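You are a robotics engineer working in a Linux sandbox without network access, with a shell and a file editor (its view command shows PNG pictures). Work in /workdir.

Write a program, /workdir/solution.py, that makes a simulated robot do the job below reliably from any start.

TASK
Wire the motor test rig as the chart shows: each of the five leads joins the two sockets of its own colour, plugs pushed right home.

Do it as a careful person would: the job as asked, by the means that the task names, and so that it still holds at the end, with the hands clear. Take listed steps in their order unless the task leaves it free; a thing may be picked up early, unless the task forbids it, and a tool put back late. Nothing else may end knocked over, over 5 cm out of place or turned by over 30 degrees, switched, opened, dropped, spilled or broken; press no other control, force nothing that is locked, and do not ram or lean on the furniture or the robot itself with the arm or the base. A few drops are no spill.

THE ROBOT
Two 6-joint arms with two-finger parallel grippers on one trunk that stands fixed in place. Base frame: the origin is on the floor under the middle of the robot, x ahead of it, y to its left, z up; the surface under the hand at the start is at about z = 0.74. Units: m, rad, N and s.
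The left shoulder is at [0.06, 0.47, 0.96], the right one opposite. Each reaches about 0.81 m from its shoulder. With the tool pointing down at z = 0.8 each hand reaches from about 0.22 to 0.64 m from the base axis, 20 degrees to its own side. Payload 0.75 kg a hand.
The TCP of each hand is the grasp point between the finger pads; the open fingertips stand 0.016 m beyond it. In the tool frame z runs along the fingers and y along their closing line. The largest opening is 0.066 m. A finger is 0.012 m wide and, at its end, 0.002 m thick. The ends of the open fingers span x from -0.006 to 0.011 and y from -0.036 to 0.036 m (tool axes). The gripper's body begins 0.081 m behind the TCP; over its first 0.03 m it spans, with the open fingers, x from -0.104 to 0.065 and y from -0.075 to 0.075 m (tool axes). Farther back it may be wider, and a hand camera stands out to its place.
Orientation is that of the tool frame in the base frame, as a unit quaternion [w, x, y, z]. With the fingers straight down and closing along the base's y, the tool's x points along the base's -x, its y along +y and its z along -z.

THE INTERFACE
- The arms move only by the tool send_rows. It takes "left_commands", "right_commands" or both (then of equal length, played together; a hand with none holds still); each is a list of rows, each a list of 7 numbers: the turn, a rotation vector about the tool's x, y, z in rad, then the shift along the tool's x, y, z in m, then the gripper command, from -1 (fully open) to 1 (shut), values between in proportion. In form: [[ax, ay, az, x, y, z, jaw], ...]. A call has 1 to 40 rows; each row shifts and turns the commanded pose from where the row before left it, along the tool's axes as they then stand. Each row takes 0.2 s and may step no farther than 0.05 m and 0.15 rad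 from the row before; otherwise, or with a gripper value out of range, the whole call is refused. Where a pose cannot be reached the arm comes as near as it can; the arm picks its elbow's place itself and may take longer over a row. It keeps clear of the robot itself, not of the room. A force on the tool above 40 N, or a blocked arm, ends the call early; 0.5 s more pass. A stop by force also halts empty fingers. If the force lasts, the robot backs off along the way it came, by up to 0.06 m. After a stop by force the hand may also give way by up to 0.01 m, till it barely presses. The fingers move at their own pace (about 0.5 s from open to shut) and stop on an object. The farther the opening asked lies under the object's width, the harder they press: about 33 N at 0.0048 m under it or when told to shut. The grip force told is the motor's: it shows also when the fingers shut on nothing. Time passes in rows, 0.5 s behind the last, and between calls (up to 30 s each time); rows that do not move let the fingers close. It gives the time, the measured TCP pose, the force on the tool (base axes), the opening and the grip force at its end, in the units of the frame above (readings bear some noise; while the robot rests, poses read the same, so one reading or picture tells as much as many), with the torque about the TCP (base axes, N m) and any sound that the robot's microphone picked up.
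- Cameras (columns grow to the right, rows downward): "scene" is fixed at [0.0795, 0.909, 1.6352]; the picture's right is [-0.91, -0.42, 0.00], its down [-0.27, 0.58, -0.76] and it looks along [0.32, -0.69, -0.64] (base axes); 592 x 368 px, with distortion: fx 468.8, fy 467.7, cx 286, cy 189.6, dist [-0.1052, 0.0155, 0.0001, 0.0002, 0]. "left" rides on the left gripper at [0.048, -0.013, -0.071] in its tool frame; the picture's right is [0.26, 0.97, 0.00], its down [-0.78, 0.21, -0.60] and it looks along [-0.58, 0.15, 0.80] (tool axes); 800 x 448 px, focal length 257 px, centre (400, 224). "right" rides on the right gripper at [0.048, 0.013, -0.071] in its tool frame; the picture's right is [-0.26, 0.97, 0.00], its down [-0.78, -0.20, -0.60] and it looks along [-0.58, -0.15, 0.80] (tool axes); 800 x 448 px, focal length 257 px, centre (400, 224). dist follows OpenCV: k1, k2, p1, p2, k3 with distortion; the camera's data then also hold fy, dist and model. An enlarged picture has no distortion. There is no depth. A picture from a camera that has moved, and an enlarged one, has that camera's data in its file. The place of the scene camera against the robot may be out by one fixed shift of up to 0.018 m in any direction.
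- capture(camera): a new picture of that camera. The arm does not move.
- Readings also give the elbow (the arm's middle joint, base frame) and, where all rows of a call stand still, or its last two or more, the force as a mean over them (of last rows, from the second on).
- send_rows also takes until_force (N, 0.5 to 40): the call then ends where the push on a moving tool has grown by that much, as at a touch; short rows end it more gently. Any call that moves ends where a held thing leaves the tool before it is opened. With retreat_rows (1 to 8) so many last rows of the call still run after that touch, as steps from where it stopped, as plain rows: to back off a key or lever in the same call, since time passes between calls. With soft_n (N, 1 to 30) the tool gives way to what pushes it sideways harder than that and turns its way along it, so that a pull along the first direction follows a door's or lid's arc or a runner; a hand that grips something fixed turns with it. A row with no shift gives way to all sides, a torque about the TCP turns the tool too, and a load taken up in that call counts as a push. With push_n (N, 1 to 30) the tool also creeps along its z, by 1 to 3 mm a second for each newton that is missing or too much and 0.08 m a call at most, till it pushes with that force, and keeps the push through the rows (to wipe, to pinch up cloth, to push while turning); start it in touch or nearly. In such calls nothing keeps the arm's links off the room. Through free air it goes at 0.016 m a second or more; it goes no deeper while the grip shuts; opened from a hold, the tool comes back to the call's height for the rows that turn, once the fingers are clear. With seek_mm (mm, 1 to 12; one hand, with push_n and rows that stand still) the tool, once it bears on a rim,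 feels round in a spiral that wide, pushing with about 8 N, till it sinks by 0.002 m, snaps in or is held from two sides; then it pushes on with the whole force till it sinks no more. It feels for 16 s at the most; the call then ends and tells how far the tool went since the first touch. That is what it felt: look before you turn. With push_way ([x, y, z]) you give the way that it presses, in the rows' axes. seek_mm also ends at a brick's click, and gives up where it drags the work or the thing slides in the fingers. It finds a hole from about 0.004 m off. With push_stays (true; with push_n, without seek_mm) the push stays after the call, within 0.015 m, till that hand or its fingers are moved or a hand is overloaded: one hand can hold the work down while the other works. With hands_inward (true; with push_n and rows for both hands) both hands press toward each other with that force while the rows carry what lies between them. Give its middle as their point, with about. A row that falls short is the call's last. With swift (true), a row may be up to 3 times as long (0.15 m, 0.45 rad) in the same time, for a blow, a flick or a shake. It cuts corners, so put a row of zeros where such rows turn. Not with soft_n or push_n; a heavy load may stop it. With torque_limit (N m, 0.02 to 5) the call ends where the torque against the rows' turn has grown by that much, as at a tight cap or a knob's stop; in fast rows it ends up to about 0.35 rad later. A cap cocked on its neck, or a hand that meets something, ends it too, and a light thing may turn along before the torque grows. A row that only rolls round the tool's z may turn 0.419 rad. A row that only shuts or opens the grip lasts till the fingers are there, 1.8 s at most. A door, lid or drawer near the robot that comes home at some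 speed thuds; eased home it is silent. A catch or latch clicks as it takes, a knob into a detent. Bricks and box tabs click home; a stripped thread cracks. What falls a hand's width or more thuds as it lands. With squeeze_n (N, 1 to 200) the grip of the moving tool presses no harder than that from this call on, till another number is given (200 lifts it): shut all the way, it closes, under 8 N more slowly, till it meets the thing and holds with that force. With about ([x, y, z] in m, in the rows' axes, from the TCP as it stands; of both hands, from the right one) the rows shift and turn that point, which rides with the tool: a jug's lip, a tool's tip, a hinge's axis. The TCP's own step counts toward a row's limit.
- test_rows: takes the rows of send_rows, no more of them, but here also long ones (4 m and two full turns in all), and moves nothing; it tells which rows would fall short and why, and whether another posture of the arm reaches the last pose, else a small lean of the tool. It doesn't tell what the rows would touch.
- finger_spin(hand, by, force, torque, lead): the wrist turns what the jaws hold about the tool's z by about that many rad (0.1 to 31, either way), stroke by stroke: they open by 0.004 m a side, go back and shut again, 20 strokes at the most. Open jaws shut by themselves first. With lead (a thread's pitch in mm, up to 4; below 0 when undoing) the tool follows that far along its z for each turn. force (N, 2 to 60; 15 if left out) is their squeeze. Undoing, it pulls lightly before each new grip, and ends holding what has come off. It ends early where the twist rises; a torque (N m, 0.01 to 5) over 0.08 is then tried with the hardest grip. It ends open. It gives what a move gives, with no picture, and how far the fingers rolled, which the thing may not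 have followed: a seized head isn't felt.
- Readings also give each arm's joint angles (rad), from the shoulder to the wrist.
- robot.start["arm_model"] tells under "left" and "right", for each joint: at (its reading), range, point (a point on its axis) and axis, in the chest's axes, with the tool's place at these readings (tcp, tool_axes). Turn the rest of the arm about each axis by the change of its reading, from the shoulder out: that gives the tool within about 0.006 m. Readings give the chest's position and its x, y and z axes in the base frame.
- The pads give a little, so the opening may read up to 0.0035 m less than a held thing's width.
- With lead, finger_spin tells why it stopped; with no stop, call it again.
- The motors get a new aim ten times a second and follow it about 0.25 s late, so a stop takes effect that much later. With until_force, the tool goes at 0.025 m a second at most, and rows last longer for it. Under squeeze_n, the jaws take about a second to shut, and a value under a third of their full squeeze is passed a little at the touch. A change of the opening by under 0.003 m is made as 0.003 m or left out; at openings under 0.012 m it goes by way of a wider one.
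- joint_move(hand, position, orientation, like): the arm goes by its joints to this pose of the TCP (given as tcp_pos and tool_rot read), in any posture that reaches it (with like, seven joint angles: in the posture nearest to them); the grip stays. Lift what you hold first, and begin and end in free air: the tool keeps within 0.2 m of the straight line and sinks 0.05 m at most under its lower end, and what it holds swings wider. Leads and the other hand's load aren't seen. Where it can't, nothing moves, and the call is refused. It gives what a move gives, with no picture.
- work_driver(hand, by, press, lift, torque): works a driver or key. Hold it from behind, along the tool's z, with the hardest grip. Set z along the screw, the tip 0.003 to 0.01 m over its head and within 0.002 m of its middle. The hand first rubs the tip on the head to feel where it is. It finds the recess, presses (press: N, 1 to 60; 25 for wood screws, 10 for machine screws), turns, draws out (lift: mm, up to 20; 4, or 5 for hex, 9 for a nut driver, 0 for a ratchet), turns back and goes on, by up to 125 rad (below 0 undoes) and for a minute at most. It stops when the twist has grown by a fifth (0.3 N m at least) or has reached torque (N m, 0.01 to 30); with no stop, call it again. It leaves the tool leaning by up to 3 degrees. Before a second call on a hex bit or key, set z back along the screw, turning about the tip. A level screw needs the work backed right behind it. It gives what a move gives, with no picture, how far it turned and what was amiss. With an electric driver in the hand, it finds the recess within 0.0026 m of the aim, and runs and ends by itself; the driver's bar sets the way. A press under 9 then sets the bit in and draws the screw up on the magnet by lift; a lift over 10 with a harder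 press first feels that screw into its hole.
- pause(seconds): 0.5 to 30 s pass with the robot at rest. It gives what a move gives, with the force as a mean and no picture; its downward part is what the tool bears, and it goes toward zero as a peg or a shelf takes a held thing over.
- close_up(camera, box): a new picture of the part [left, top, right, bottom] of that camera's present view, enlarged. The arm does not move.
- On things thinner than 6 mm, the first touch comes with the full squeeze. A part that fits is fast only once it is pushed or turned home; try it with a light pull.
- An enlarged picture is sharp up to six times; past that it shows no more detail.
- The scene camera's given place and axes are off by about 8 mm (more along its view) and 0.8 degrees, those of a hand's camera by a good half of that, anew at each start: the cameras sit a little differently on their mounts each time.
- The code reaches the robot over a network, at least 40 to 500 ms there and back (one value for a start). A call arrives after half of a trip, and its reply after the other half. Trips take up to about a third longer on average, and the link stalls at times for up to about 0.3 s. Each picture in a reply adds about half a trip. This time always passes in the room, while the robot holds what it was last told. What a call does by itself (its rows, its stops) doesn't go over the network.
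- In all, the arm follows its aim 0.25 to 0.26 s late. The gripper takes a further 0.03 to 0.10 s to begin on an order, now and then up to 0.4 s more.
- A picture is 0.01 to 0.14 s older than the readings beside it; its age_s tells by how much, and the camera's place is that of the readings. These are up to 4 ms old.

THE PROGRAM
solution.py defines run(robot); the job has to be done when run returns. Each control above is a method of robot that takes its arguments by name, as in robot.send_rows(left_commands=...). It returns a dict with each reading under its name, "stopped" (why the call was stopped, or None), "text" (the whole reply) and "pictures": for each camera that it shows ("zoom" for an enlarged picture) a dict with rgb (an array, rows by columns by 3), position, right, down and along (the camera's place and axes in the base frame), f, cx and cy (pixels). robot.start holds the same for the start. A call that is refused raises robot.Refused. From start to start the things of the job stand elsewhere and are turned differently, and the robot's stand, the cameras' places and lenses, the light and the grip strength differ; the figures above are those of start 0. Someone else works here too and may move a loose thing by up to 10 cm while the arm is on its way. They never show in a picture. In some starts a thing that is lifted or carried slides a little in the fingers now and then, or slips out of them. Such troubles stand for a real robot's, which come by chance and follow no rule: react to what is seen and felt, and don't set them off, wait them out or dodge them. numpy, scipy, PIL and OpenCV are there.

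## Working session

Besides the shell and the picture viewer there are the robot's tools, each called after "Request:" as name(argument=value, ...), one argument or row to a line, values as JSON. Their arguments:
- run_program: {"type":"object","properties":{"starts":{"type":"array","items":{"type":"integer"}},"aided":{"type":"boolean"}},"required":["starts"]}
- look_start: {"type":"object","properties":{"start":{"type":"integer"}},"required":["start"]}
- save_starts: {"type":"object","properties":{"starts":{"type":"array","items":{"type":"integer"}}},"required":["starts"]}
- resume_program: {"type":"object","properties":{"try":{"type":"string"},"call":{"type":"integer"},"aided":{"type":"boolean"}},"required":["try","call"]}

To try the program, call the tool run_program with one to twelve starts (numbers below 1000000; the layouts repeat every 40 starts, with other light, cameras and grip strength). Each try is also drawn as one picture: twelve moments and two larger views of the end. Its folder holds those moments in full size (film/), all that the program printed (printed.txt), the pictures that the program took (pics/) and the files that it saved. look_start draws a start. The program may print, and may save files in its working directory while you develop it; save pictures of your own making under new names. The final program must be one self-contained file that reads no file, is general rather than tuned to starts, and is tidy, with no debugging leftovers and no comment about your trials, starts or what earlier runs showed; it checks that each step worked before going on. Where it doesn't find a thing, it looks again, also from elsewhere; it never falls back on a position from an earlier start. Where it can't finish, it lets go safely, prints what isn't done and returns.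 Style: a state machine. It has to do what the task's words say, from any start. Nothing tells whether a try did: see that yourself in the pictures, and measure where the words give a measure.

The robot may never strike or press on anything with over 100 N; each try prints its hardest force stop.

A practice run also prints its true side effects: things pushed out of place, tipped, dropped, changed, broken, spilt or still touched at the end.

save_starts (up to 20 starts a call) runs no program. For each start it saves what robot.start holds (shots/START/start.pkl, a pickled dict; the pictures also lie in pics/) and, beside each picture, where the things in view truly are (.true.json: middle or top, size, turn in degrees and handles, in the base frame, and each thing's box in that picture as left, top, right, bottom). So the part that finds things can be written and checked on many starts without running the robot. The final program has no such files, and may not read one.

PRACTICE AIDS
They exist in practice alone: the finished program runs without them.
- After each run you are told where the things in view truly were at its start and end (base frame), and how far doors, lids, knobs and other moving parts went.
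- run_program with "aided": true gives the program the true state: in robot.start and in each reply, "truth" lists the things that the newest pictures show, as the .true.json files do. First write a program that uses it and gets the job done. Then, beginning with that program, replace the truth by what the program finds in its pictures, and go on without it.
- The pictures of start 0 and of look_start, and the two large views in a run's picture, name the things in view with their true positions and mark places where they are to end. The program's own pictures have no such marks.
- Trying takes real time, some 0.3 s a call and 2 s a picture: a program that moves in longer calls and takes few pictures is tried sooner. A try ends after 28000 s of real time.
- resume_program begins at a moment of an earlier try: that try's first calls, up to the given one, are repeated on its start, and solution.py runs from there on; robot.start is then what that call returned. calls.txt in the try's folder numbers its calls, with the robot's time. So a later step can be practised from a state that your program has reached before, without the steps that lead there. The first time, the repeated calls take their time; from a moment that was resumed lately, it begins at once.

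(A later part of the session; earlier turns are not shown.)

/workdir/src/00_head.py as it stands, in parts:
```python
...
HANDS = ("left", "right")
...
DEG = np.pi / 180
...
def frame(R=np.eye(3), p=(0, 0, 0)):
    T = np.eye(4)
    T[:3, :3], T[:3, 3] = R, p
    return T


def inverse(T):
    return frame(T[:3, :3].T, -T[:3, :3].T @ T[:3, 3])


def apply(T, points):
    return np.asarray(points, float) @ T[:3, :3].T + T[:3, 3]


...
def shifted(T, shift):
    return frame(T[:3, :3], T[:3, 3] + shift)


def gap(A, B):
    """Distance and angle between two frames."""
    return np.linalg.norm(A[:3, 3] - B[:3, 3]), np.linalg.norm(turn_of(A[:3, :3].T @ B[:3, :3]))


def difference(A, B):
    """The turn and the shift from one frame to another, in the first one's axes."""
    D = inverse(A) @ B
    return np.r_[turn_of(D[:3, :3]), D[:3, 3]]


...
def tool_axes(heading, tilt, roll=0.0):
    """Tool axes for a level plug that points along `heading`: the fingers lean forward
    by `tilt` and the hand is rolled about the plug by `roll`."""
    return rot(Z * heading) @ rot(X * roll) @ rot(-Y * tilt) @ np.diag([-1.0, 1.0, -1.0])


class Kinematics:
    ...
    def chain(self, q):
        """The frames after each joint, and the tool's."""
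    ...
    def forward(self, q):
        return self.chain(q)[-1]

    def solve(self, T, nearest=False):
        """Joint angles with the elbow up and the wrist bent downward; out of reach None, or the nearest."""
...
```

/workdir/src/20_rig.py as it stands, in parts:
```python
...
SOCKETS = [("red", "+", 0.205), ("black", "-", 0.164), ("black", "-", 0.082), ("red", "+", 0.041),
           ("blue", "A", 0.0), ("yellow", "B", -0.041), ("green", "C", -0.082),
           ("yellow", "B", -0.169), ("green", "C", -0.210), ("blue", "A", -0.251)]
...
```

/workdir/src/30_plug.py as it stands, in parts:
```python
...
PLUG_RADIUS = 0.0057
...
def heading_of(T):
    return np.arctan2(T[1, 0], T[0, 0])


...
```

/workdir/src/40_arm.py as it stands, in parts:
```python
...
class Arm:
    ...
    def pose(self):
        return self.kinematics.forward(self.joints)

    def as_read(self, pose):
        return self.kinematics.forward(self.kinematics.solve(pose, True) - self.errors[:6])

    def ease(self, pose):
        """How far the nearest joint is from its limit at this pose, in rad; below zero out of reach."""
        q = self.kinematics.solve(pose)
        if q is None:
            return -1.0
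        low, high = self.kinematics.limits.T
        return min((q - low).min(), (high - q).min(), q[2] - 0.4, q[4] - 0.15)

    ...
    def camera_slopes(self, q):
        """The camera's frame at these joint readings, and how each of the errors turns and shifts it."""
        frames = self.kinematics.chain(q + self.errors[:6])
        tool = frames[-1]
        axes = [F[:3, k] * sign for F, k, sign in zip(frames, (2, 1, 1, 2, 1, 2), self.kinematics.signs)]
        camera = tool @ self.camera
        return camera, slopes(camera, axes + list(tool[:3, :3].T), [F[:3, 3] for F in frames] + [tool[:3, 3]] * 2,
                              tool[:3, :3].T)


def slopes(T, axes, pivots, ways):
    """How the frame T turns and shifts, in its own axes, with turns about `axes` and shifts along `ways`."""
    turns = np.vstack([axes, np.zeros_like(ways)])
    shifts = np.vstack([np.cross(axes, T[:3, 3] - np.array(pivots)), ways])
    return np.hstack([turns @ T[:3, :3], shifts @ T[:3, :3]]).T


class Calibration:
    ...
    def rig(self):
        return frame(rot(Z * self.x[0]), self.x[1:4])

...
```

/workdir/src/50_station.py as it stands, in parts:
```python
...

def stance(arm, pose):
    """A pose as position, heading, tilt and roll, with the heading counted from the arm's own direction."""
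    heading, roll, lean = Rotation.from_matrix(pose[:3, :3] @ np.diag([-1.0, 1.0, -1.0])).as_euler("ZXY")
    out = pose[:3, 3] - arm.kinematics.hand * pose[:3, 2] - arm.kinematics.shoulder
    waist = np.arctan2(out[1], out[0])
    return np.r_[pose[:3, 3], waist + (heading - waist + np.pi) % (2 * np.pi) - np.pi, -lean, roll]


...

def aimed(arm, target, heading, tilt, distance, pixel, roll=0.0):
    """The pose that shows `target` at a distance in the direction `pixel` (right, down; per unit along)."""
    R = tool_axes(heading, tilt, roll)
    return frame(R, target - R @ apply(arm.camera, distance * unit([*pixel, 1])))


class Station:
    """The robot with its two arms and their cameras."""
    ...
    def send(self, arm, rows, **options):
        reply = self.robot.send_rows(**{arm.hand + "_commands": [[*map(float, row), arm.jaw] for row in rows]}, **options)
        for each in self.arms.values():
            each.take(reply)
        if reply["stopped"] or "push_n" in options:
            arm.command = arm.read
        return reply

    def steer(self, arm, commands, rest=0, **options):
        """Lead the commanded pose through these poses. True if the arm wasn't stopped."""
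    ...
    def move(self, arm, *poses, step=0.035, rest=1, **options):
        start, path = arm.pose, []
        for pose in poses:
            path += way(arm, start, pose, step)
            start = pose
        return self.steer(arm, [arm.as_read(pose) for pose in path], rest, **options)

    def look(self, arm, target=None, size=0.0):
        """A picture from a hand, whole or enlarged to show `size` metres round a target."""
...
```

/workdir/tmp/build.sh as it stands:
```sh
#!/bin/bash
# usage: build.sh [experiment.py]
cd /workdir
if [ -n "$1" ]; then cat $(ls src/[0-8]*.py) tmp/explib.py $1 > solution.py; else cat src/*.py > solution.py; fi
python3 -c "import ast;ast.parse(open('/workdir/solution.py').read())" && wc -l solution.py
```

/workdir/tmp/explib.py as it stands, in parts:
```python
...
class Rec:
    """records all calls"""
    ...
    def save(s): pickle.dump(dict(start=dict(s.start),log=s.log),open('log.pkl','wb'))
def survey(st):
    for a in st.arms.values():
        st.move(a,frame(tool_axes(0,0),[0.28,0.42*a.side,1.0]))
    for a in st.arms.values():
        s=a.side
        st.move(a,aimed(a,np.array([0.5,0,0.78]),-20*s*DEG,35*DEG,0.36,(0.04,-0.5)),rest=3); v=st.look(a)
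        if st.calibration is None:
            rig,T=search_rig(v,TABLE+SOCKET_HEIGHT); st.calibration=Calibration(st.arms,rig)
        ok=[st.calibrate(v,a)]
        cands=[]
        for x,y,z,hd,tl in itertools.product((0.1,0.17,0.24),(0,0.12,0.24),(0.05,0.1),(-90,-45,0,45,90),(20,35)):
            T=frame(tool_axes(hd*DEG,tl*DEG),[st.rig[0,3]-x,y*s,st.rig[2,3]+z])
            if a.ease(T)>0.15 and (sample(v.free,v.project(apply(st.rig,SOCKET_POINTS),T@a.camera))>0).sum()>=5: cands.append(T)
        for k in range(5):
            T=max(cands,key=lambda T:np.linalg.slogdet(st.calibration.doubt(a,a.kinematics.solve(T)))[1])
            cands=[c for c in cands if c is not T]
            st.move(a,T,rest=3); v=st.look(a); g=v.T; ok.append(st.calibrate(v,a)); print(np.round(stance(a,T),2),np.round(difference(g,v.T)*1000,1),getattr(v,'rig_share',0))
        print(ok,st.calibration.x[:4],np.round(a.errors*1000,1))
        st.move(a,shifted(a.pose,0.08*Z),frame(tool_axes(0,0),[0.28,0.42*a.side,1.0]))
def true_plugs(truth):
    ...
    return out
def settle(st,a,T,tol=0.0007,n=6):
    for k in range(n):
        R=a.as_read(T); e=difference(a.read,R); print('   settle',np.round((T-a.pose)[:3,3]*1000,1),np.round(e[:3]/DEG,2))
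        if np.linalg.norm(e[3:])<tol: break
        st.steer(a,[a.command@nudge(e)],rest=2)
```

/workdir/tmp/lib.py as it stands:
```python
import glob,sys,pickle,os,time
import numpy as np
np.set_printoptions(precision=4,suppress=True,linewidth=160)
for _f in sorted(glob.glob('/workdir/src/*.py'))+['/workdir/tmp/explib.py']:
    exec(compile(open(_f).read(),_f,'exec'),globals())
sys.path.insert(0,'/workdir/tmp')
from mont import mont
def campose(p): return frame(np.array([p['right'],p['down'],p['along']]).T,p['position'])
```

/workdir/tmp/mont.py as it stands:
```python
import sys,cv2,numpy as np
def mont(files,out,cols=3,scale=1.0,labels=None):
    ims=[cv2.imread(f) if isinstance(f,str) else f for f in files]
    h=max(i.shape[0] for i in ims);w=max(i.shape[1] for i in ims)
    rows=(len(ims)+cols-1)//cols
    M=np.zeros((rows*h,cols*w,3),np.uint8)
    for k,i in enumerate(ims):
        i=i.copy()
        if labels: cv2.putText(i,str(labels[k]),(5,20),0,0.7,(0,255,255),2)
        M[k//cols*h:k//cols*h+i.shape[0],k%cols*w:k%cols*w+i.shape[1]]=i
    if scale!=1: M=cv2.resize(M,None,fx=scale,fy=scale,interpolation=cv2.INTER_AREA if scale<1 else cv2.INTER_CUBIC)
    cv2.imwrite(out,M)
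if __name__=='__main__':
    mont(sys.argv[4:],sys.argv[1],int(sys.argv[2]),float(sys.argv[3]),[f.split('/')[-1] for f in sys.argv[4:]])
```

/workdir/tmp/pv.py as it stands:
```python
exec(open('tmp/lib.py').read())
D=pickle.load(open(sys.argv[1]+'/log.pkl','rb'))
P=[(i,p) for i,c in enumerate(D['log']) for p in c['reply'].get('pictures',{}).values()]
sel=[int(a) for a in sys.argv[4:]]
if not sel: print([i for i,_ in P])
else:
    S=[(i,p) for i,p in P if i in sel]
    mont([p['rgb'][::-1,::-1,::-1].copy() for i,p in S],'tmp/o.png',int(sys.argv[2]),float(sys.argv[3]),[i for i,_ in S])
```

View /workdir/tmp/o.png

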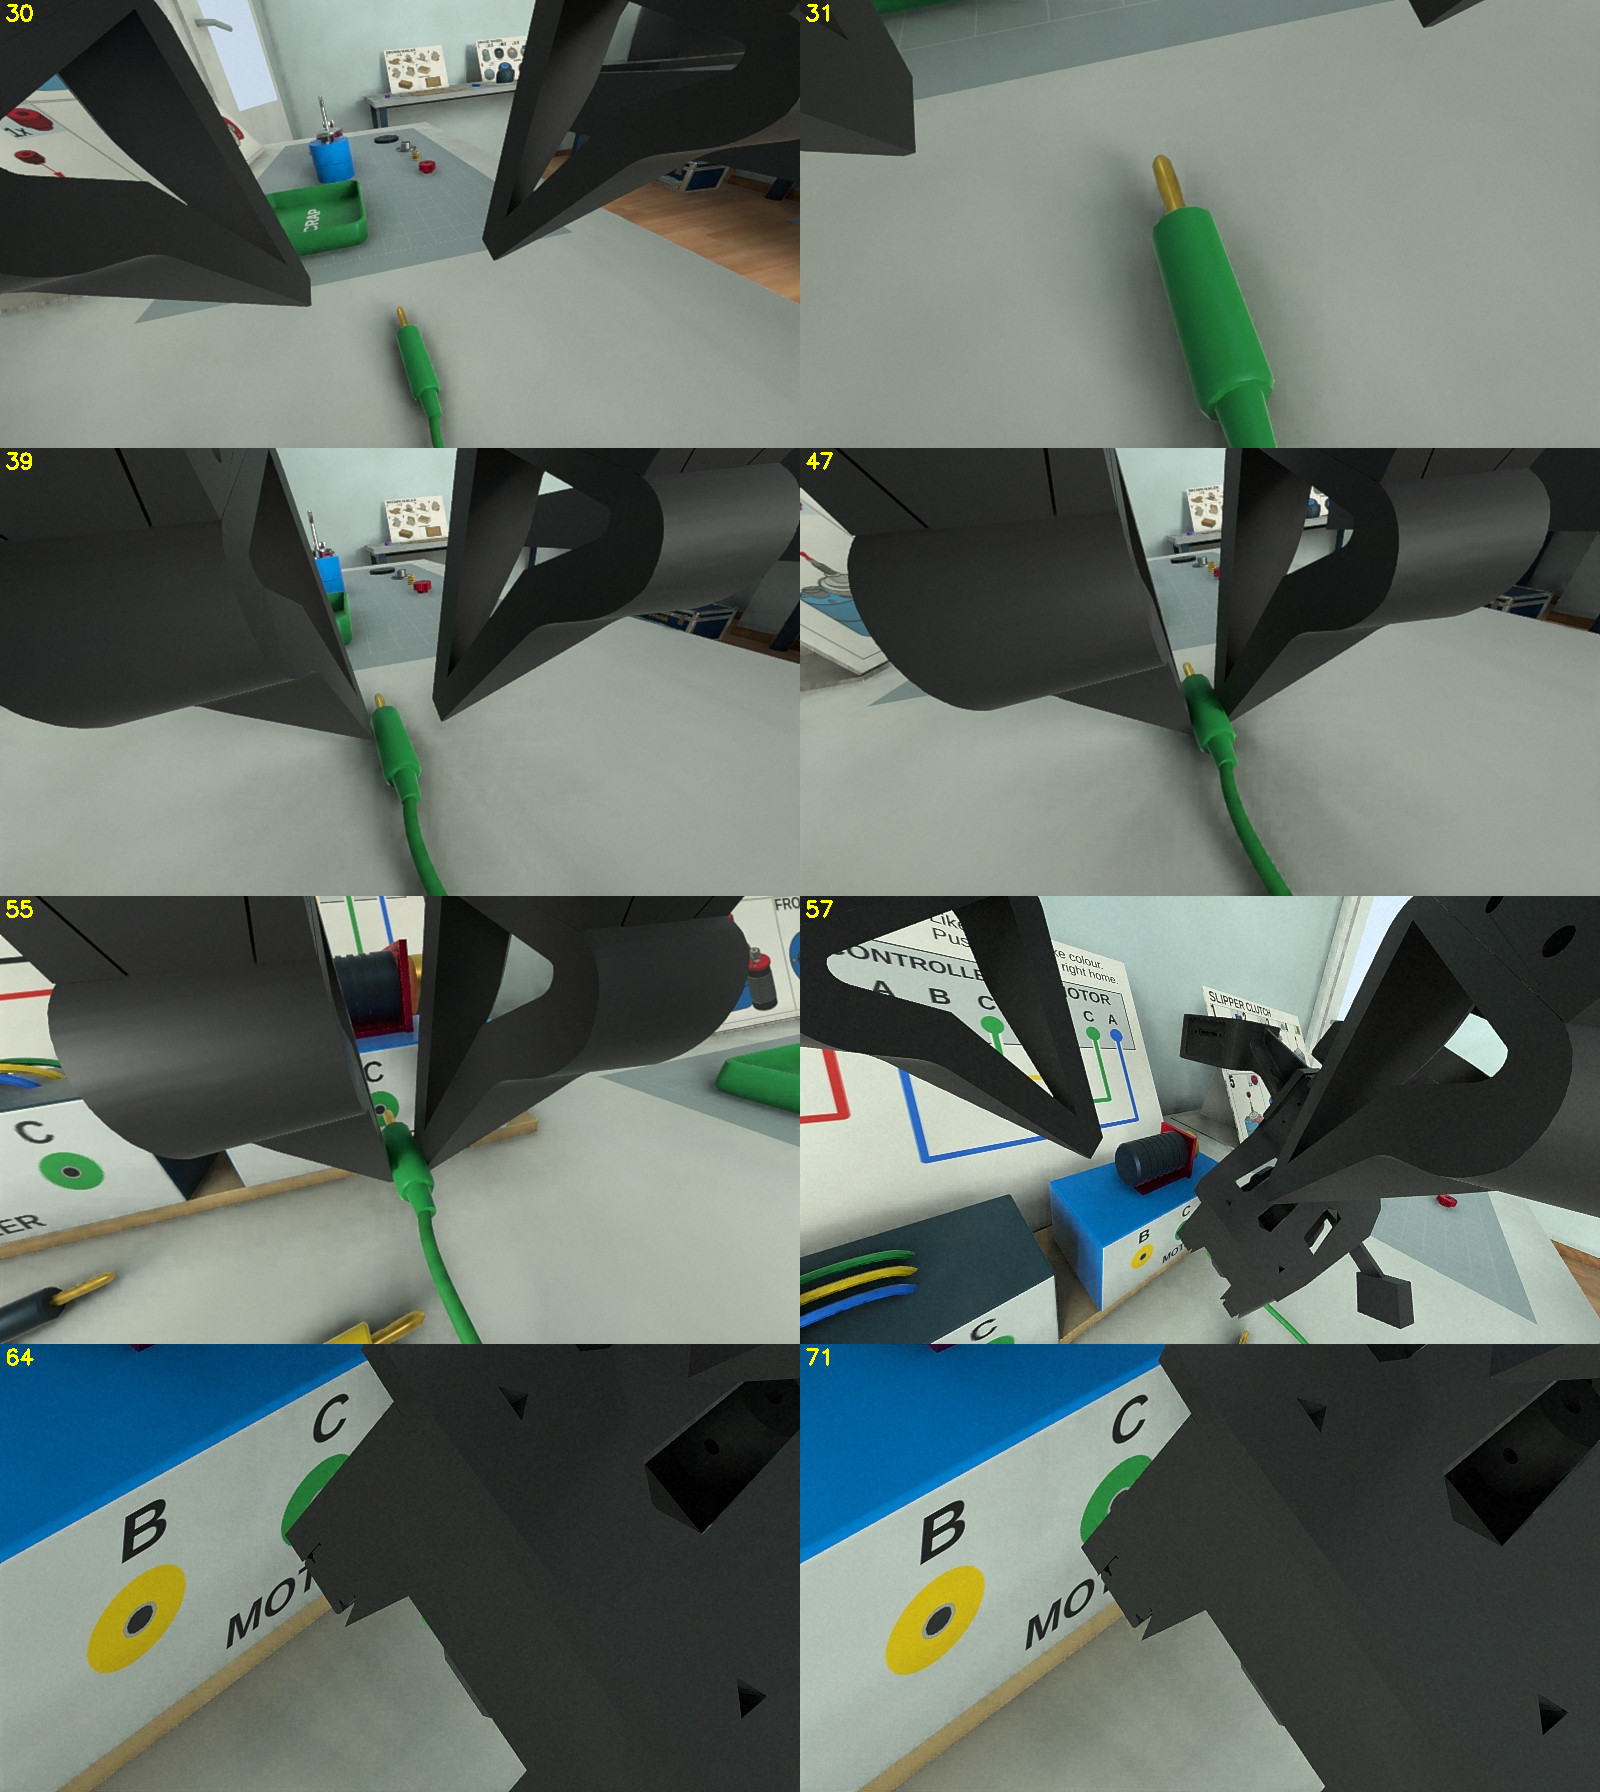

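```bash
cd /workdir && python3 - <<'E'
s=open('/workdir/src/50_station.py').read()
a=s.index('def stance'); b=s.index('def aimed')
s=s[:a]+s[b:]
s=s.replace("path += way(arm, start, pose, step)","path += arm.kinematics.way(start, pose, step)")
open('/workdir/src/50_station.py','w').write(s)
s=open('/workdir/src/00_head.py').read()
s+='''
    def axes(self, frames):
        return np.array([F[:3, k] * sign for F, k, sign in zip(frames, (2, 1, 1, 2, 1, 2), self.signs)])

    def way(self, start, end, step):
        """Poses from one to another, without the first: the TCP goes straight while the wrist turns evenly."""
        a, b = self.solve(start, True), self.solve(end, True)
        n = int(np.ceil(max(gap(start, end)[0] / step, np.linalg.norm(b - a) / 0.14, 1)))
        poses = []
        for s in np.arange(1, n) / n:
            q, point = a + s * (b - a), start[:3, 3] + s * (end[:3, 3] - start[:3, 3])
            for _ in range(4):
                frames = self.chain(q)
                J = np.cross(self.axes(frames)[:3], [frames[-1][:3, 3] - F[:3, 3] for F in frames[:3]])
                q[:3] += np.linalg.solve(J @ J.T + 4e-4 * np.eye(3), J @ (point - frames[-1][:3, 3]))
            poses.append(self.forward(q))
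        return poses + [end]
'''
open('/workdir/src/00_head.py','w').write(s)
s=open('/workdir/src/40_arm.py').read()
s=s.replace('''        axes = [F[:3, k] * sign for F, k, sign in zip(frames, (2, 1, 1, 2, 1, 2), self.kinematics.signs)]
''','''        axes = np.vstack([self.kinematics.axes(frames), tool[:3, :3].T])
''').replace('''slopes(camera, axes + list(tool[:3, :3].T), [F[:3, 3] for F in frames] + [tool[:3, 3]] * 2,
                              tool[:3, :3].T)''','''slopes(camera, axes, [F[:3, 3] for F in frames] + [tool[:3, 3]] * 2, tool[:3, :3].T)''')
open('/workdir/src/40_arm.py','w').write(s)
s=open('/workdir/tmp/explib.py').read()
s=s.replace("; print(np.round(stance(a,T),2),np.round(difference(g,v.T)*1000,1),getattr(v,'rig_share',0))","")
s=s.replace("def survey(st):","def survey(st,hands=HANDS):").replace("    for a in st.arms.values():\n        s=a.side","    for a in [st.arms[h] for h in hands]:\n        s=a.side")
s=s[:s.index('def settle')]+'''def settle(st,a,T,tol=0.0007,n=6,quiet=True):
    goal=a.kinematics.solve(a.as_read(T)); band=np.array([6,9,9,10,8,9])*1e-3
    for k in range(n):
        q=a.kinematics.solve(a.read); e=goal-q
        if not quiet: print('   settle',np.round((T-a.pose)[:3,3]*1000,1),np.round(e*1000,1))
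        if gap(T,a.pose)[0]<tol: break
        c=a.kinematics.solve(a.command,True); lag=c-q
        want=np.where(abs(e)>0.001,e+np.sign(e)*np.maximum(band,lag*np.sign(e)),lag)
        st.steer(a,[a.kinematics.forward(q+want)],rest=1)
    return np.round((a.pose-T)[:3,3]*1000,1),k
'''
open('/workdir/tmp/explib.py','w').write(s)
E
cat > tmp/e4.py <<'E'
def run(robot):
    robot=Rec(robot)
    try: go(robot)
    finally: robot.save()
def brief(r): return ' | '.join(l for l in r['text'].split('\n') if not l.startswith(('left_','right_','chest','clock')) and 'joints allow' not in l)
def go(robot):
    st=robot.st=Station(robot); survey(st)
    robot.capture(camera='scene'); plugs=true_plugs(robot.truth)
    best=None
    for c,P in plugs:
        for k,(sc,_,y) in enumerate(SOCKETS):
            if sc!=c or P[0,3]>st.rig[0,3]-0.06 or abs(np.cos(heading_of(P)))>0.4: continue
            S=st.rig@frame(p=[0,y,0])
            for a in st.arms.values():
                for tilt in(25,30):
                    R=tool_axes(0,tilt*DEG); G=frame(R,np.array([-0.015,0,-0.0047])-R@[0.009,0,0.015])
                    e=min(a.ease(P@G),a.ease(S@G),a.ease(shifted(P@G,0.08*Z)))
                    if best is None or e>best[0]: best=(e,c,P,S,a,G,tilt,k)
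    e,c,P,S,a,G,tilt,k=best; print(e,c,P[:3,3],heading_of(P)/DEG,a.hand,tilt,k,a.mount[:3,3])
    P[2,3]=st.rig[2,3]-0.0372+PLUG_RADIUS
    st.move(a,shifted(P@G,0.12*Z),shifted(P@G,0.05*Z),rest=3); st.look(a); st.look(a,P[:3,3],0.04)
    a.jaw=0.25; st.move(a,shifted(P@G,0.012*Z),rest=2); print(settle(st,a,shifted(P@G,0.012*Z),quiet=False))
    st.move(a,shifted(P@G,0.004*Z),rest=2); print(settle(st,a,P@G,quiet=False),a.force)
    a.jaw=1; st.steer(a,[],rest=5); print('width',a.width,np.round((a.pose-P@G)[:3,3]*1000,1)); G=inverse(P)@a.pose; G[1,3]=0; st.look(a,P[:3,3]-0.01*P[:3,0],0.03)
    pre=S@frame(p=[-0.021,0,0])@G
    st.move(a,shifted(a.pose,0.07*Z),shifted(pre,[-0.03,0,0.04]),shifted(pre,-0.01*X),rest=2); print('width',a.width)
    way=[float(x) for x in G[:3,:3].T@X]
    for dy,dz,mode in((0,0,'seek'),(2,0,'seek'),(0,2,'seek'),(-3,-2,'seek'),(0,0,'push'),(1.5,0,'push'),(0,0,'seek')):
        print(mode,dy,dz,settle(st,a,shifted(pre,[0,dy/1000,dz/1000])))
        st.look(a); st.look(a,apply(a.pose@inverse(G),[-0.01,0,0]),0.03); t=robot.log[-3]['reply']['clock']
        r=st.send(a,[np.zeros(6)]*(3 if mode=='seek' else 15),push_n=20,push_way=way,**(dict(seek_mm=4) if mode=='seek' else {})); print('  ',brief(r),r['clock']-t); print('  ',np.round((a.pose-S@G)[:3,3]*1000,1),a.force,a.width)
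        st.look(a,apply(a.pose@inverse(G),[-0.01,0,0]),0.03)
        if len(robot.log)>0 and (dy,dz,mode)==(0,0,'seek') and hasattr(st,'again'): break
        st.again=1
        for i in range(5):
            st.steer(a,[shifted(a.command,-0.008*X)],rest=0); print('     pull',np.round((a.pose-S@G)[:3,3]*1000,1),a.force)
            if (a.pose-S@G)[0,3]<-0.024: break
    a.jaw=0.25; st.steer(a,[],rest=3); st.look(a,S[:3,3]-0.01*X,0.03)
    st.move(a,shifted(a.pose,[-0.01,0,0.05]),rest=2); a.jaw=-1; st.steer(a,[],rest=3); st.look(a); st.look(a,S[:3,3]-0.02*X,0.04)
    st.move(a,aimed(a,S[:3,3],-a.side*60*DEG,20*DEG,0.14,(0,-0.3)),rest=3); st.look(a); st.look(a,S[:3,3]-0.02*X,0.04); print(S[:3,3])
    robot.capture(camera='scene')
E
tmp/build.sh tmp/e4.py
```

```text
858 solution.py
```

Request:
run_program(
  starts=[0,4,7],
  aided=true,
)

```text
start 0: the program ran to its end; ended at 295 s after 154 calls; force stops 6, the hardest at 40 N; side effects: none; picture: runs/008_start0/film.png
truly, at the start (base frame, m): blue lead middle [0.299, 0.099, 0.742]; blue plug middle [0.285, 0.267, 0.745], turned 6.0 degrees; blue plug middle [0.314, -0.07, 0.745], turned 5.0 degrees; red lead middle [0.344, 0.046, 0.742]; red plug middle [0.325, 0.214, 0.745], turned -180.0 degrees; red plug middle [0.363, -0.122, 0.745], turned -10.0 degrees; green lead middle [0.431, -0.106, 0.742]; green plug middle [0.422, 0.063, 0.745], turned -177.0 degrees; green plug middle [0.44, -0.274, 0.745], turned 4.0 degrees; black lead middle [0.453, 0.155, 0.742]; black plug middle [0.4, 0.315, 0.745], turned -162.0 degrees; black plug middle [0.508, -0.005, 0.745], turned 20.0 degrees; yellow lead middle [0.435, 0.052, 0.742]; yellow plug middle [0.404, 0.218, 0.745], turned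 -171.0 degrees; yellow plug middle [0.466, -0.114, 0.745], turned 47.0 degrees; scrap tray middle [0.5, -0.425, 0.751], turned -90.0 degrees
truly, at the end (base frame, m): blue lead middle [0.299, 0.099, 0.742]; blue plug middle [0.285, 0.267, 0.745], turned 6.0 degrees; red lead middle [0.344, 0.046, 0.742]; red plug middle [0.325, 0.214, 0.745], turned -180.0 degrees; green lead middle [0.411, -0.07, 0.743]; green plug middle [0.425, 0.08, 0.746], turned -24.0 degrees; green plug middle [0.517, -0.161, 0.745], turned -78.0 degrees; black lead middle [0.453, 0.155, 0.742]; black plug middle [0.4, 0.315, 0.745], turned -162.0 degrees; black plug middle [0.508, -0.005, 0.745], turned 20.0 degrees; yellow lead middle [0.435, 0.052, 0.742]; yellow plug middle [0.404, 0.218, 0.745], turned -171.0 degrees; yellow plug middle [0.466, -0.114, 0.745], turned 50.0 degrees; wiring chart middle [0.747, -0.028, 0.873], turned -89.0 degrees; scrap tray middle [0.5, -0.425, 0.751], turned -90.0 degrees; clutch nut middle [0.36, -0.52, 0.746], turned -90.0 degrees
 (array([-0.7, -0.1, -2.2]), 5)
   the right tool went since the first touch: [0.0008, 0.002, -0.0011] | stops so far: 2, the hardest at 40 N | stopped in row 3 (right hand): the force on the tool passed its limit at 40 N (the readings are from after the stop); the commanded pose is now the measured one 12.199999999999989
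   [1.2 7.4 9.3] [-0.3  1.1 -0.2] 0.0096
     pull [-4.2  3.6  1.2] [10.6  6.9 -3.7]
     pull [-13.    4.7   0.9] [10.8  8.3 -4.1]
     pull [-21.1   4.1   1.3] [10.6  8.7 -4.3]
     pull [-29.4   4.1   1.3] [ 9.4  7.6 -4.4]
seek -3 -2 (array([ 0.2, -2.3, -0.9]), 5)
   the right tool went since the first touch: [0.0005, 0.0013, -0.0001] | stops so far: 3, the hardest at 40 N | stopped in row 3 (right hand): the force on the tool passed its limit at 40 N (the readings are from after the stop); the commanded pose is now the measured one 15.700000000000017
   [ 1.1 -0.2  5.8] [-0.6  0.2  0. ] 0.0096
     pull [-4.7 -4.  -2.1] [10.9  7.6 -4.6]
     pull [-13.5  -3.   -2.4] [10.5  7.4 -4.6]
     pull [-21.   -2.9  -1.7] [10.4  8.1 -4. ]
     pull [-28.8  -3.2  -1.2] [ 9.6  8.1 -4.6]
push 0 0 (array([-0.2, -0.9,  0.7]), 5)
   stops so far: 4, the hardest at 40 N | stopped in row 15 (right hand): the force on the tool passed its limit at 40 N (the readings are from after the stop); the commanded pose is now the measured one 4.300000000000011
   [ 1.1 15.2  3.8] [ 0.7  1.2 -1.1] 0.0096
     pull [-4.8 10.9 -5. ] [11.4  8.  -5.3]
     pull [-13.5  12.1  -4.3] [ 9.3  8.4 -5.2]
     pull [-21.2  12.   -4.7] [10.1  8.4 -4.7]
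     pull [-28.5  11.8  -4.1] [10.5  9.2 -4. ]
push 1.5 0 (array([ 1.1,  0.7, -0.2]), 5)
   stops so far: 5, the hardest at 40 N | stopped in row 12 (right hand): the force on the tool passed its limit at 40 N (the readings are from after the stop); the commanded pose is now the measured one 3.599999999999966
   [ 0.7 19.4  5. ] [-0.6 -1.3 -0.4] 0.0096
     pull [-4.6 15.4 -2.9] [11.5  7.8 -3.8]
     pull [-13.9  16.3  -2.5] [10.5  9.4 -5.1]
     pull [-21.5  16.2  -2.9] [ 9.6  9.5 -4.8]
     pull [-29.1  16.9  -2.5] [10.   8.9 -4.6]
seek 0 0 (array([-0.5,  1.7, -0.7]), 5)
   the right tool went since the first touch: [0.0003, 0.0019, -0.0006] | stops so far: 6, the hardest at 40 N | stopped in row 3 (right hand): the force on the tool passed its limit at 40 N (the readings are from after the stop); the commanded pose is now the measured one 9.699999999999989
   [ 1.2 12.7  9.2] [ 0.8  1.  -0.1] 0.0096
[ 0.5479 -0.1452  0.7798]

start 4: the program ran to its end; ended at 273 s after 148 calls; force stops 0; side effects: none; picture: runs/008_start4/film.png
truly, at the start (base frame, m): blue lead middle [0.226, 0.111, 0.745]; blue plug middle [0.247, 0.277, 0.746], turned 179.0 degrees; blue plug middle [0.222, -0.057, 0.746], turned 5.0 degrees; red lead middle [0.236, -0.014, 0.743]; red plug middle [0.264, 0.143, 0.746], turned -109.0 degrees; red plug middle [0.253, -0.18, 0.745], turned -172.0 degrees; green lead middle [0.32, 0.129, 0.742]; green plug middle [0.328, 0.298, 0.745], turned 178.0 degrees; green plug middle [0.314, -0.04, 0.745], turned -1.0 degrees; black lead middle [0.388, 0.1, 0.742]; black plug middle [0.368, 0.268, 0.745], turned -177.0 degrees; black plug middle [0.409, -0.068, 0.745], turned 9.0 degrees; yellow lead middle [0.386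, -0.029, 0.744]; yellow plug middle [0.416, 0.137, 0.746], turned -125.0 degrees; yellow plug middle [0.369, -0.197, 0.745], turned -2.0 degrees; wiring chart middle [0.645, 0.04, 0.873], turned -90.0 degrees
truly, at the end (base frame, m): blue lead middle [0.226, 0.111, 0.745]; blue plug middle [0.247, 0.277, 0.746], turned 179.0 degrees; blue plug middle [0.222, -0.057, 0.746], turned 5.0 degrees; red lead middle [0.236, -0.014, 0.743]; red plug middle [0.264, 0.143, 0.746], turned -109.0 degrees; red plug middle [0.253, -0.18, 0.745], turned -172.0 degrees; green lead middle [0.318, 0.129, 0.742]; green plug middle [0.328, 0.298, 0.745], turned 177.0 degrees; green plug middle [0.314, -0.04, 0.745], turned 1.0 degrees; black lead middle [0.362, 0.072, 0.743]; black plug middle [0.425, 0.155, 0.768], turned 8.0 degrees; black plug middle [0.427, -0.065, 0.745], turned -155.0 degrees; yellow lead middle [0.387, -0.028, 0.744]; yellow plug middle [0.424, 0.137, 0.745], turned -13.0 degrees; yellow plug middle [0.37, -0.197, 0.745], turned 173.0 degrees; wiring chart middle [0.645, 0.04, 0.873], turned -90.0 degrees
): it sank and bears again, or is held from two sides; the commanded pose is now the measured one 6.599999999999994
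   [-4.7 -1.2 -0.5] [ 2.1 -3.4  1.3] 0.0096
     pull [-4.9 -1.1 -0.6] [ 9.9 -7.2 -1.8]
     pull [-15.7  -0.4  -2.6] [ 4.5 -4.5 -3.9]
     pull [-27.1   0.8  -6.9] [ 6.7 -7.  -5. ]
seek 2 0 (array([-2.3,  2.5, -2.7]), 5)
   the left tool went since the first touch: [0.0122, -0.0036, -0.0008] | stopped in row 3 (left hand): it sank and bears again, or is held from two sides; the commanded pose is now the measured one 6.599999999999994
   [-2. -1.  0.] [-1.   0.6  2.4] 0.0096
     pull [-2.4 -1.  -0. ] [11.  -6.9 -2.2]
     pull [-14.   -0.7  -1.8] [ 5.1 -4.7 -2.7]
     pull [-24.1   1.4  -6.1] [ 6.3 -6.2 -4.5]
seek 0 2 (array([-0.8,  0.4, -0.8]), 5)
   the left tool went since the first touch: [0.0031, -0.006, -0.0022] 18.30000000000001
   [-11.2 -11.7   5.7] [-5.4 -8.1 -1.3] 0.0096
     pull [-11.5  -8.6   5. ] [ 0.5 -8.8 -4.5]
     pull [-11.4  -0.5   6.6] [ 3.4 -7.9 -4.2]
     pull [-12.4   5.2   8.1] [ 6.9 -6.5 -3.9]
     pull [-18.6   7.3   8. ] [ 6.4 -7.2 -4.6]
     pull [-27.    6.5   7.6] [ 5.3 -6.5 -4.1]
seek -3 -2 (array([ 0.5, -1.9,  1.3]), 5)
   the left tool went since the first touch: [0.0071, -0.0022, -0.0052] | stopped in row 3 (left hand): it sank and bears again, or is held from two sides; the commanded pose is now the measured one 15.400000000000006
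   [ -4.1 -10.4  -8.6] [ 0.2 -3.   2.3] 0.0096
     pull [ -6.  -10.1  -8.7] [ 6.5 -5.7  0.8]
     pull [-15.3  -8.3 -12. ] [ 7.3 -5.9 -2.4]
     pull [-24.   -8.  -12.4] [ 6.7 -6.6 -3.5]
     pull [-31.8  -8.5 -12.2] [ 6.1 -6.  -2.7]
push 0 0 (array([-0.4,  0.1,  0.1]), 2)
    3.9000000000000057
   [  0.9 -13.5  -1.3] [-29.   16.    9.2] 0.0096
     pull [  1.1 -13.8  -1.2] [-13.4  -1.2   8.5]
     pull [  0.8 -13.9  -0.7] [-3.9 -6.   1.8]
     pull [  0.6 -12.4  -0.3] [ 2.5 -9.1 -1.5]
     pull [-0.1 -4.5 -1.2] [ 6.9 -7.6 -3.9]
     pull [-5.1 -1.1 -0.3] [ 7.  -6.1 -4.6]
push 1.5 0 (array([16.4,  1.4,  8.8]), 5)
    4.0
   [ 3.9 -1.7 11.3] [-29.   16.1  12.7] 0.0098
     pull [ 3.6 -2.4 11. ] [-9.9 -0.7  8.5]
     pull [ 3.1 -2.3 11. ] [ 1.9 -6.3  0. ]
     pull [1.  4.  8.9] [ 5.4 -7.  -4.1]
     pull [-3.5  5.3  8.3] [ 6.5 -7.1 -5.4]
     pull [-11.7   4.9   8.4] [ 5.7 -6.6 -4.6]
seek 0 0 (array([ 8.3, -1.6,  5.9]), 5)
   the left tool went since the first touch: [0.0016, 0.0049, 0.0003] 18.80000000000001
   [ 4.   1.8 12.4] [-19.3   7.    8.9] 0.0098
[0.4448 0.1461 0.7786]

start 7: the program ran to its end; ended at 268 s after 149 calls; force stops 1, the hardest at 40 N; side effects: none; picture: runs/008_start7/film.png
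truly, at the start (base frame, m): blue lead middle [0.324, -0.194, 0.742]; blue plug middle [0.292, -0.028, 0.745], turned -1.0 degrees; blue plug middle [0.356, -0.359, 0.745], turned -6.0 degrees; red lead middle [0.343, -0.118, 0.743]; red plug middle [0.378, 0.047, 0.745], turned 172.0 degrees; red plug middle [0.308, -0.283, 0.745], turned -21.0 degrees; green lead middle [0.468, -0.172, 0.743]; green plug middle [0.523, -0.012, 0.746], turned -96.0 degrees; green plug middle [0.414, -0.332, 0.745], turned -10.0 degrees; black lead middle [0.435, -0.081, 0.742]; black plug middle [0.445, 0.087, 0.745], turned 175.0 degrees; black plug middle [0.414, -0.249, 0.745], turned -9.0 degrees; yellow lead middle [0.503, -0.088, 0.742]; yellow plug middle [0.52, 0.08, 0.745], turned 172.0 degrees; yellow plug middle [0.488, -0.256, 0.745], turned 55.0 degrees; wiring chart middle [0.744, -0.118, 0.873], turned -89.0 degrees
truly, at the end (base frame, m): blue lead middle [0.324, -0.194, 0.742]; blue plug middle [0.292, -0.028, 0.745], turned -1.0 degrees; blue plug middle [0.356, -0.359, 0.745], turned -6.0 degrees; red lead middle [0.343, -0.118, 0.743]; red plug middle [0.378, 0.047, 0.745], turned 172.0 degrees; red plug middle [0.308, -0.283, 0.745], turned -21.0 degrees; green lead middle [0.442, -0.102, 0.748]; green plug middle [0.526, 0.015, 0.746], turned -50.0 degrees; green plug middle [0.512, -0.165, 0.747], turned -61.0 degrees; black lead middle [0.435, -0.081, 0.742]; black plug middle [0.445, 0.087, 0.745], turned 176.0 degrees; black plug middle [0.414, -0.249, 0.745], turned -7.0 degrees; yellow lead middle [0.503, -0.088, 0.742]; yellow plug middle [0.52, 0.08, 0.745], turned 169.0 degrees; yellow plug middle [0.488, -0.256, 0.745], turned 58.0 degrees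; wiring chart middle [0.744, -0.118, 0.873], turned -89.0 degrees
.3  -5.7] [ 8.2  5.6 -3.4]
     pull [-29.9  -3.5  -5.8] [ 8.7  7.7 -5.5]
seek 2 0 (array([-0.1, -0.3,  0.4]), 2)
   the right tool went since the first touch: [0.0257, -0.0016, 0.0153] | stopped in row 3 (right hand): it sank and bears again, or is held from two sides; the commanded pose is now the measured one 15.199999999999989
   [ 8.6  6.  23.7] [ 1.2  0.6 -0.2] 0.0098
     pull [ 2.8  1.1 15.5] [11.1  6.9 -4.5]
     pull [-4.3  1.4 15.8] [10.7  6.6 -2.5]
     pull [-12.    0.7  15.7] [11.2  6.3 -4.6]
     pull [-19.7   0.7  16.4] [ 9.5  6.7 -4.3]
     pull [-27.2   1.1  16.5] [ 9.6  7.4 -3.3]
seek 0 2 (array([0.3, 0.1, 0.3]), 1)
   the right tool went since the first touch: [0.0004, 0.0002, 0.0027] 20.099999999999994
   [ 8.9  5.1 -2.4] [-9.7  6.9  7.9] 0.0098
     pull [ 8.4  2.8 -3.6] [ 1.  11.2  0. ]
     pull [ 7.8 -7.7 -6.1] [ 4.6 10.5 -3.1]
     pull [  7.6 -19.1  -7. ] [ 7.5  8.3 -4.8]
     pull [  5.9 -26.4  -6. ] [ 9.7  6.4 -4.2]
     pull [  0.9 -30.9  -5.3] [ 9.3  5.2 -5. ]
seek -3 -2 (array([ 23.5, -36.6,   0.8]), 5)
   the right tool went since the first touch: [0.0011, 0.0009, 0.0006] 18.099999999999994
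   [  7.9 -35.3   5.2] [-9.2  6.9 -1.6] 0.0098
     pull [  7.6 -36.7   5.6] [ 3.8 12.1 -5.4]
     pull [  9.5 -47.7   8.3] [ 4.4  9.6 -4.7]
     pull [  8.  -48.9  11. ] [12.3 12.4 -7. ]
     pull [  6.1 -62.1  12.8] [ 9.2  5.7 -4.3]
     pull [  0.1 -67.2  12.1] [ 9.1  4.2 -4.4]
push 0 0 (array([2.6, 3.9, 2.2]), 5)
    4.099999999999994
   [ 8.8 15.9 -7.5] [-33.6 -17.   11.7] 0.0099
     pull [ 8.7 17.3 -9.3] [-6.   2.6  6.5]
     pull [  8.2  17.8 -10. ] [3.  7.1 1. ]
     pull [  7.7   9.2 -13. ] [ 9.8  7.9 -4.8]
     pull [  2.9   4.  -12. ] [10.8  6.4 -4.2]
     pull [ -4.4   4.4 -11.9] [11.1  7.8 -4.2]
push 1.5 0 (array([11.8,  7.5,  1.6]), 5)
    4.099999999999994
   [ 8.5 19.7 -8.6] [-31.4 -16.5  11. ] 0.0099
     pull [  8.1  21.9 -10.4] [-5.8  2.5  5.4]
     pull [  7.2  21.9 -11.8] [ 5.2  8.2 -2.3]
     pull [  5.9  12.9 -13.3] [ 8.9  8.  -5.8]
     pull [  1.3   8.1 -13.4] [10.4  6.8 -5.4]
     pull [ -5.5   9.4 -12.7] [ 9.2  6.2 -4.8]
seek 0 0 (array([4.2, 5.7, 7.2]), 5)
   the right tool went since the first touch: [0.0005, 0.0013, 0.0005] | stops so far: 1, the hardest at 40 N | stopped in row 3 (right hand): the force on the tool passed its limit at 40 N (the readings are from after the stop); the commanded pose is now the measured one 16.399999999999977
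   [ 8.  17.6 19.6] [1.6 1.  0.7] 0.0098
[ 0.5368 -0.172   0.7796]
```

```bash
cd /workdir && for s in 0 4 7; do sed -n 3,26p runs/008_start$s/printed.txt | cut -c1-250; python3 tmp/pv.py runs/008_start$s 2 1; done
```

```text
0.44431753645947225 green [ 0.4404 -0.285   0.745 ] -87.70938995736148 right 25 8 [ 0.0445  0.0121 -0.0689]
   settle [-1.9 -1.2 -3.8] [  4.1   6.5   7.  -10.   -4.8  11.8]
   settle [-0.4 -1.9 -0.2] [-2.8  2.6 -2.4  1.   8.9 -4. ]
   settle [ 2.9 -1.6  1.2] [ -1.6  -2.4   1.7 -14.8  -5.5   3.4]
   settle [ 0.  -0.4  2.2] [ 1.1 -2.4 -2.5 -3.1  9.7  3.9]
   settle [ 0.3  0.3 -0.9] [-1.3 -1.3  3.8  2.2 -9.4 -2.9]
   settle [ 2.5 -3.   2. ] [ -1.5  -0.4  -2.4 -18.    7.7   7.3]
(array([-1. , -0.3, -0.5]), 5)
   settle [ 0.4 -1.4 -6.6] [ -0.7  15.4  -0.7  -8.6 -10.2   3.2]
   settle [ 0.5 -1.5  0.8] [-1.6  0.6 -2.5 -3.4  7.3 -3.4]
   settle [-0.5 -0.1 -0.8] [-1.3 -0.3  2.4  3.8 -3.9  4. ]
   settle [ 0.5 -2.5  0.6] [  0.5   0.3   1.6 -13.7   5.5  -4.6]
   settle [2.  0.8 0.4] [-0.5  0.1 -3.  -2.8 -4.7  3.4]
   settle [-1.7 -1.1  0.2] [ 0.3 -2.3  5.   0.7  2.7 -3.7]
(array([-1.2, -1.5, -0.5]), 5) [ 5.5  5.1 -4.7]
width 0.0099 [-2.5 -3.3  0.7]
width 0.0099
seek 0 0 (array([-1.1, -1.5, -2. ]), 5)
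   the right tool went since the first touch: [0.0046, -0.0008, 0.001] 19.0
   [-12.    1.2  -9.1] [-18.4  -1.2  -0.7] 0.0096
     pull [-12.1   1.   -9.3] [-3.3 12.  -1.6]
     pull [-12.5  -3.4  -8.5] [ 3.9 13.  -5.3]
     pull [-13.  -10.9  -6.2] [ 5.7  9.8 -5.3]
     pull [-13.1 -19.7  -3.8] [ 7.2  9.2 -6.3]
[3, 5, 7, 9, 11, 13, 16, 18, 20, 22, 24, 26, 28, 30, 31, 47, 55, 56, 58, 70, 71, 73, 84, 85, 87, 98, 99, 101, 112, 113, 115, 126, 127, 129, 140, 141, 143, 145, 148, 149, 151, 152, 153]
0.4285387453536833 black [0.3667 0.2789 0.745 ] 96.84277341263095 left 25 2 [ 0.0499 -0.0139 -0.0729]
   settle [-4.3  2.3 -4.8] [ 1.9  9.3  8.1  2.2 -1.2  3.2]
   settle [0.4 2.7 0.3] [-4.4  0.2  1.  -3.3  5.1 -9.8]
   settle [-0.5 -3.5  0.2] [ 3.  -3.5  0.3  9.3 -8.8 10.7]
   settle [2.5 1.7 2. ] [ -2.3  -2.6  -2.  -11.9   4.9  -3.1]
   settle [-3.1 -0.9 -1.1] [ 1.  -2.5  7.1 12.8 -6.5  1.6]
   settle [-0.6  1.2  1. ] [ 2.7 -1.5  2.  -7.8  6.1 -3. ]
(array([0.4, 1.5, 1.2]), 5)
   settle [-1.7  1.2 -8.1] [-2.  20.4 -1.3  4.2 -9.3  5.5]
   settle [-1.3  3.   0.8] [ 0.1 -6.  11.8 -8.3 -1.5 -2.9]
   settle [-1.9  1.7  1. ] [-2.3 -3.8  4.3  6.2  6.2 -1.6]
   settle [ 2.9 -1.6  0.2] [  1.3  -3.2   1.5  -9.4 -15.1   7.6]
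   settle [ 0.   0.3 -0.4] [-3.4  1.8 -2.5  6.4  2.3 -7.1]
(array([-0. , -0.3,  0.4]), 4) [ 6.5 -5.3 -4.4]
width 0.0098 [-0.  -0.3  0.7]
width 0.0098
seek 0 0 (array([ 3.4,  2.8, -0.4]), 5)
   the left tool went since the first touch: [0.0094, -0.0005, 0.0008] | stopped in row 3 (left hand): it sank and bears again, or is held from two sides; the commanded pose is now the measured one 6.599999999999994
   [-4.7 -1.2 -0.5] [ 2.1 -3.4  1.3] 0.0096
     pull [-4.9 -1.1 -0.6] [ 9.9 -7.2 -1.8]
     pull [-15.7  -0.4  -2.6] [ 4.5 -4.5 -3.9]
     pull [-27.1   0.8  -6.9] [ 6.7 -7.  -5. ]
seek 2 0 (array([-2.3,  2.5, -2.7]), 5)
   the left tool went since the first touch: [0.0122, -0.0036, -0.0008] | stopped in row 3 (left hand): it sank and bears again, or is held from two sides; the commanded pose is now the measured one 6.599999999999994
[3, 5, 7, 9, 11, 13, 16, 18, 20, 22, 24, 26, 28, 30, 31, 45, 53, 54, 56, 66, 67, 69, 79, 80, 82, 94, 95, 97, 104, 105, 107, 119, 120, 122, 134, 135, 137, 139, 142, 143, 145, 146, 147]
0.4163410688816067 green [ 0.41   -0.3422  0.745 ] -111.37062226934319 right 25 6 [ 0.0476  0.0137 -0.069 ]
   settle [-4.3 -1.  -4.1] [ 5.7  7.7  8.9 -5.6 -0.7 11. ]
   settle [-2.1  1.   0.4] [ 1.6 -5.5  7.5  7.1 -4.2 -5.4]
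   settle [ 1.1 -0.9  2. ] [  1.4  -4.5   1.3 -10.5   1.8   2.8]
   settle [2.7 2.5 2.4] [ 0.2 -4.1 -7.4  4.4 -0.6 -1.3]
   settle [-0.2 -1.5 -0.1] [-0.6 -2.8  6.7 -6.6 -5.4  5.5]
   settle [-3.1 -1.8 -0.9] [-2.9 -0.5  6.9  6.4  3.  -5.2]
(array([-3.2, -0.3, -0.2]), 5)
   settle [ 0.5 -1.4 -5.4] [ -0.9  12.4   1.   -8.4 -12.4   6.3]
   settle [-1.9 -1.1  1.2] [-1.3 -2.6  2.3  3.6  8.7 -0.3]
   settle [ 1.7 -1.   0.5] [-0.8 -3.8  4.4 -9.1 -8.8 -6.6]
   settle [-0.9  0.5  0.6] [ 0.8 -2.4  1.7  3.7  1.3  0.7]
   settle [3.4 0.4 0.3] [ -0.2  -2.4  -0.2  -8.9 -12.5   6.8]
   settle [0.3 0.9 1.2] [-0.2 -2.6 -1.8  4.7  1.9 -8.8]
(array([0.9, 1.7, 1.9]), 5) [ 1.2  2.  -5.2]
width 0.0098 [2.8 2.9 3. ]
width 0.0098
seek 0 0 (array([0.2, 0.4, 0.1]), 5)
   the right tool went since the first touch: [0.0168, -0.0017, -0.0042] | heard: snap | stopped in row 3 (right hand): it sank and bears again, or is held from two sides; the commanded pose is now the measured one 7.3999999999999915
   [-0.5 -0.1  0.8] [2.3 1.5 0.2] 0.0098
     pull [-1.2 -0.5  0.4] [15.4  8.5 -5.4]
     pull [-5.2 -0.7  0.9] [18.6 10.8 -7. ]
     pull [-21.8  -3.3  -5.7] [ 8.2  5.6 -3.4]
     pull [-29.9  -3.5  -5.8] [ 8.7  7.7 -5.5]
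[3, 5, 7, 9, 11, 13, 16, 18, 20, 22, 24, 26, 28, 30, 31, 47, 55, 56, 58, 65, 66, 68, 75, 76, 78, 90, 91, 93, 105, 106, 108, 120, 121, 123, 135, 136, 138, 140, 143, 144, 146, 147, 148]
```

```bash
cd /workdir && python3 tmp/pv.py runs/008_start7 3 0.7 47 56 58 66 68 76 && cp tmp/o.png tmp/a.png;  python3 tmp/pv.py runs/008_start4 3 0.7 45 54 56 67 69 80 && cp tmp/o.png tmp/b.png; python3 tmp/pv.py runs/008_start0 3 0.7 47 56 58 71 73 85; python3 tmp/mont.py tmp/o.png 1 1 tmp/a.png tmp/b.png tmp/o.png
```

```text
(no output)
```

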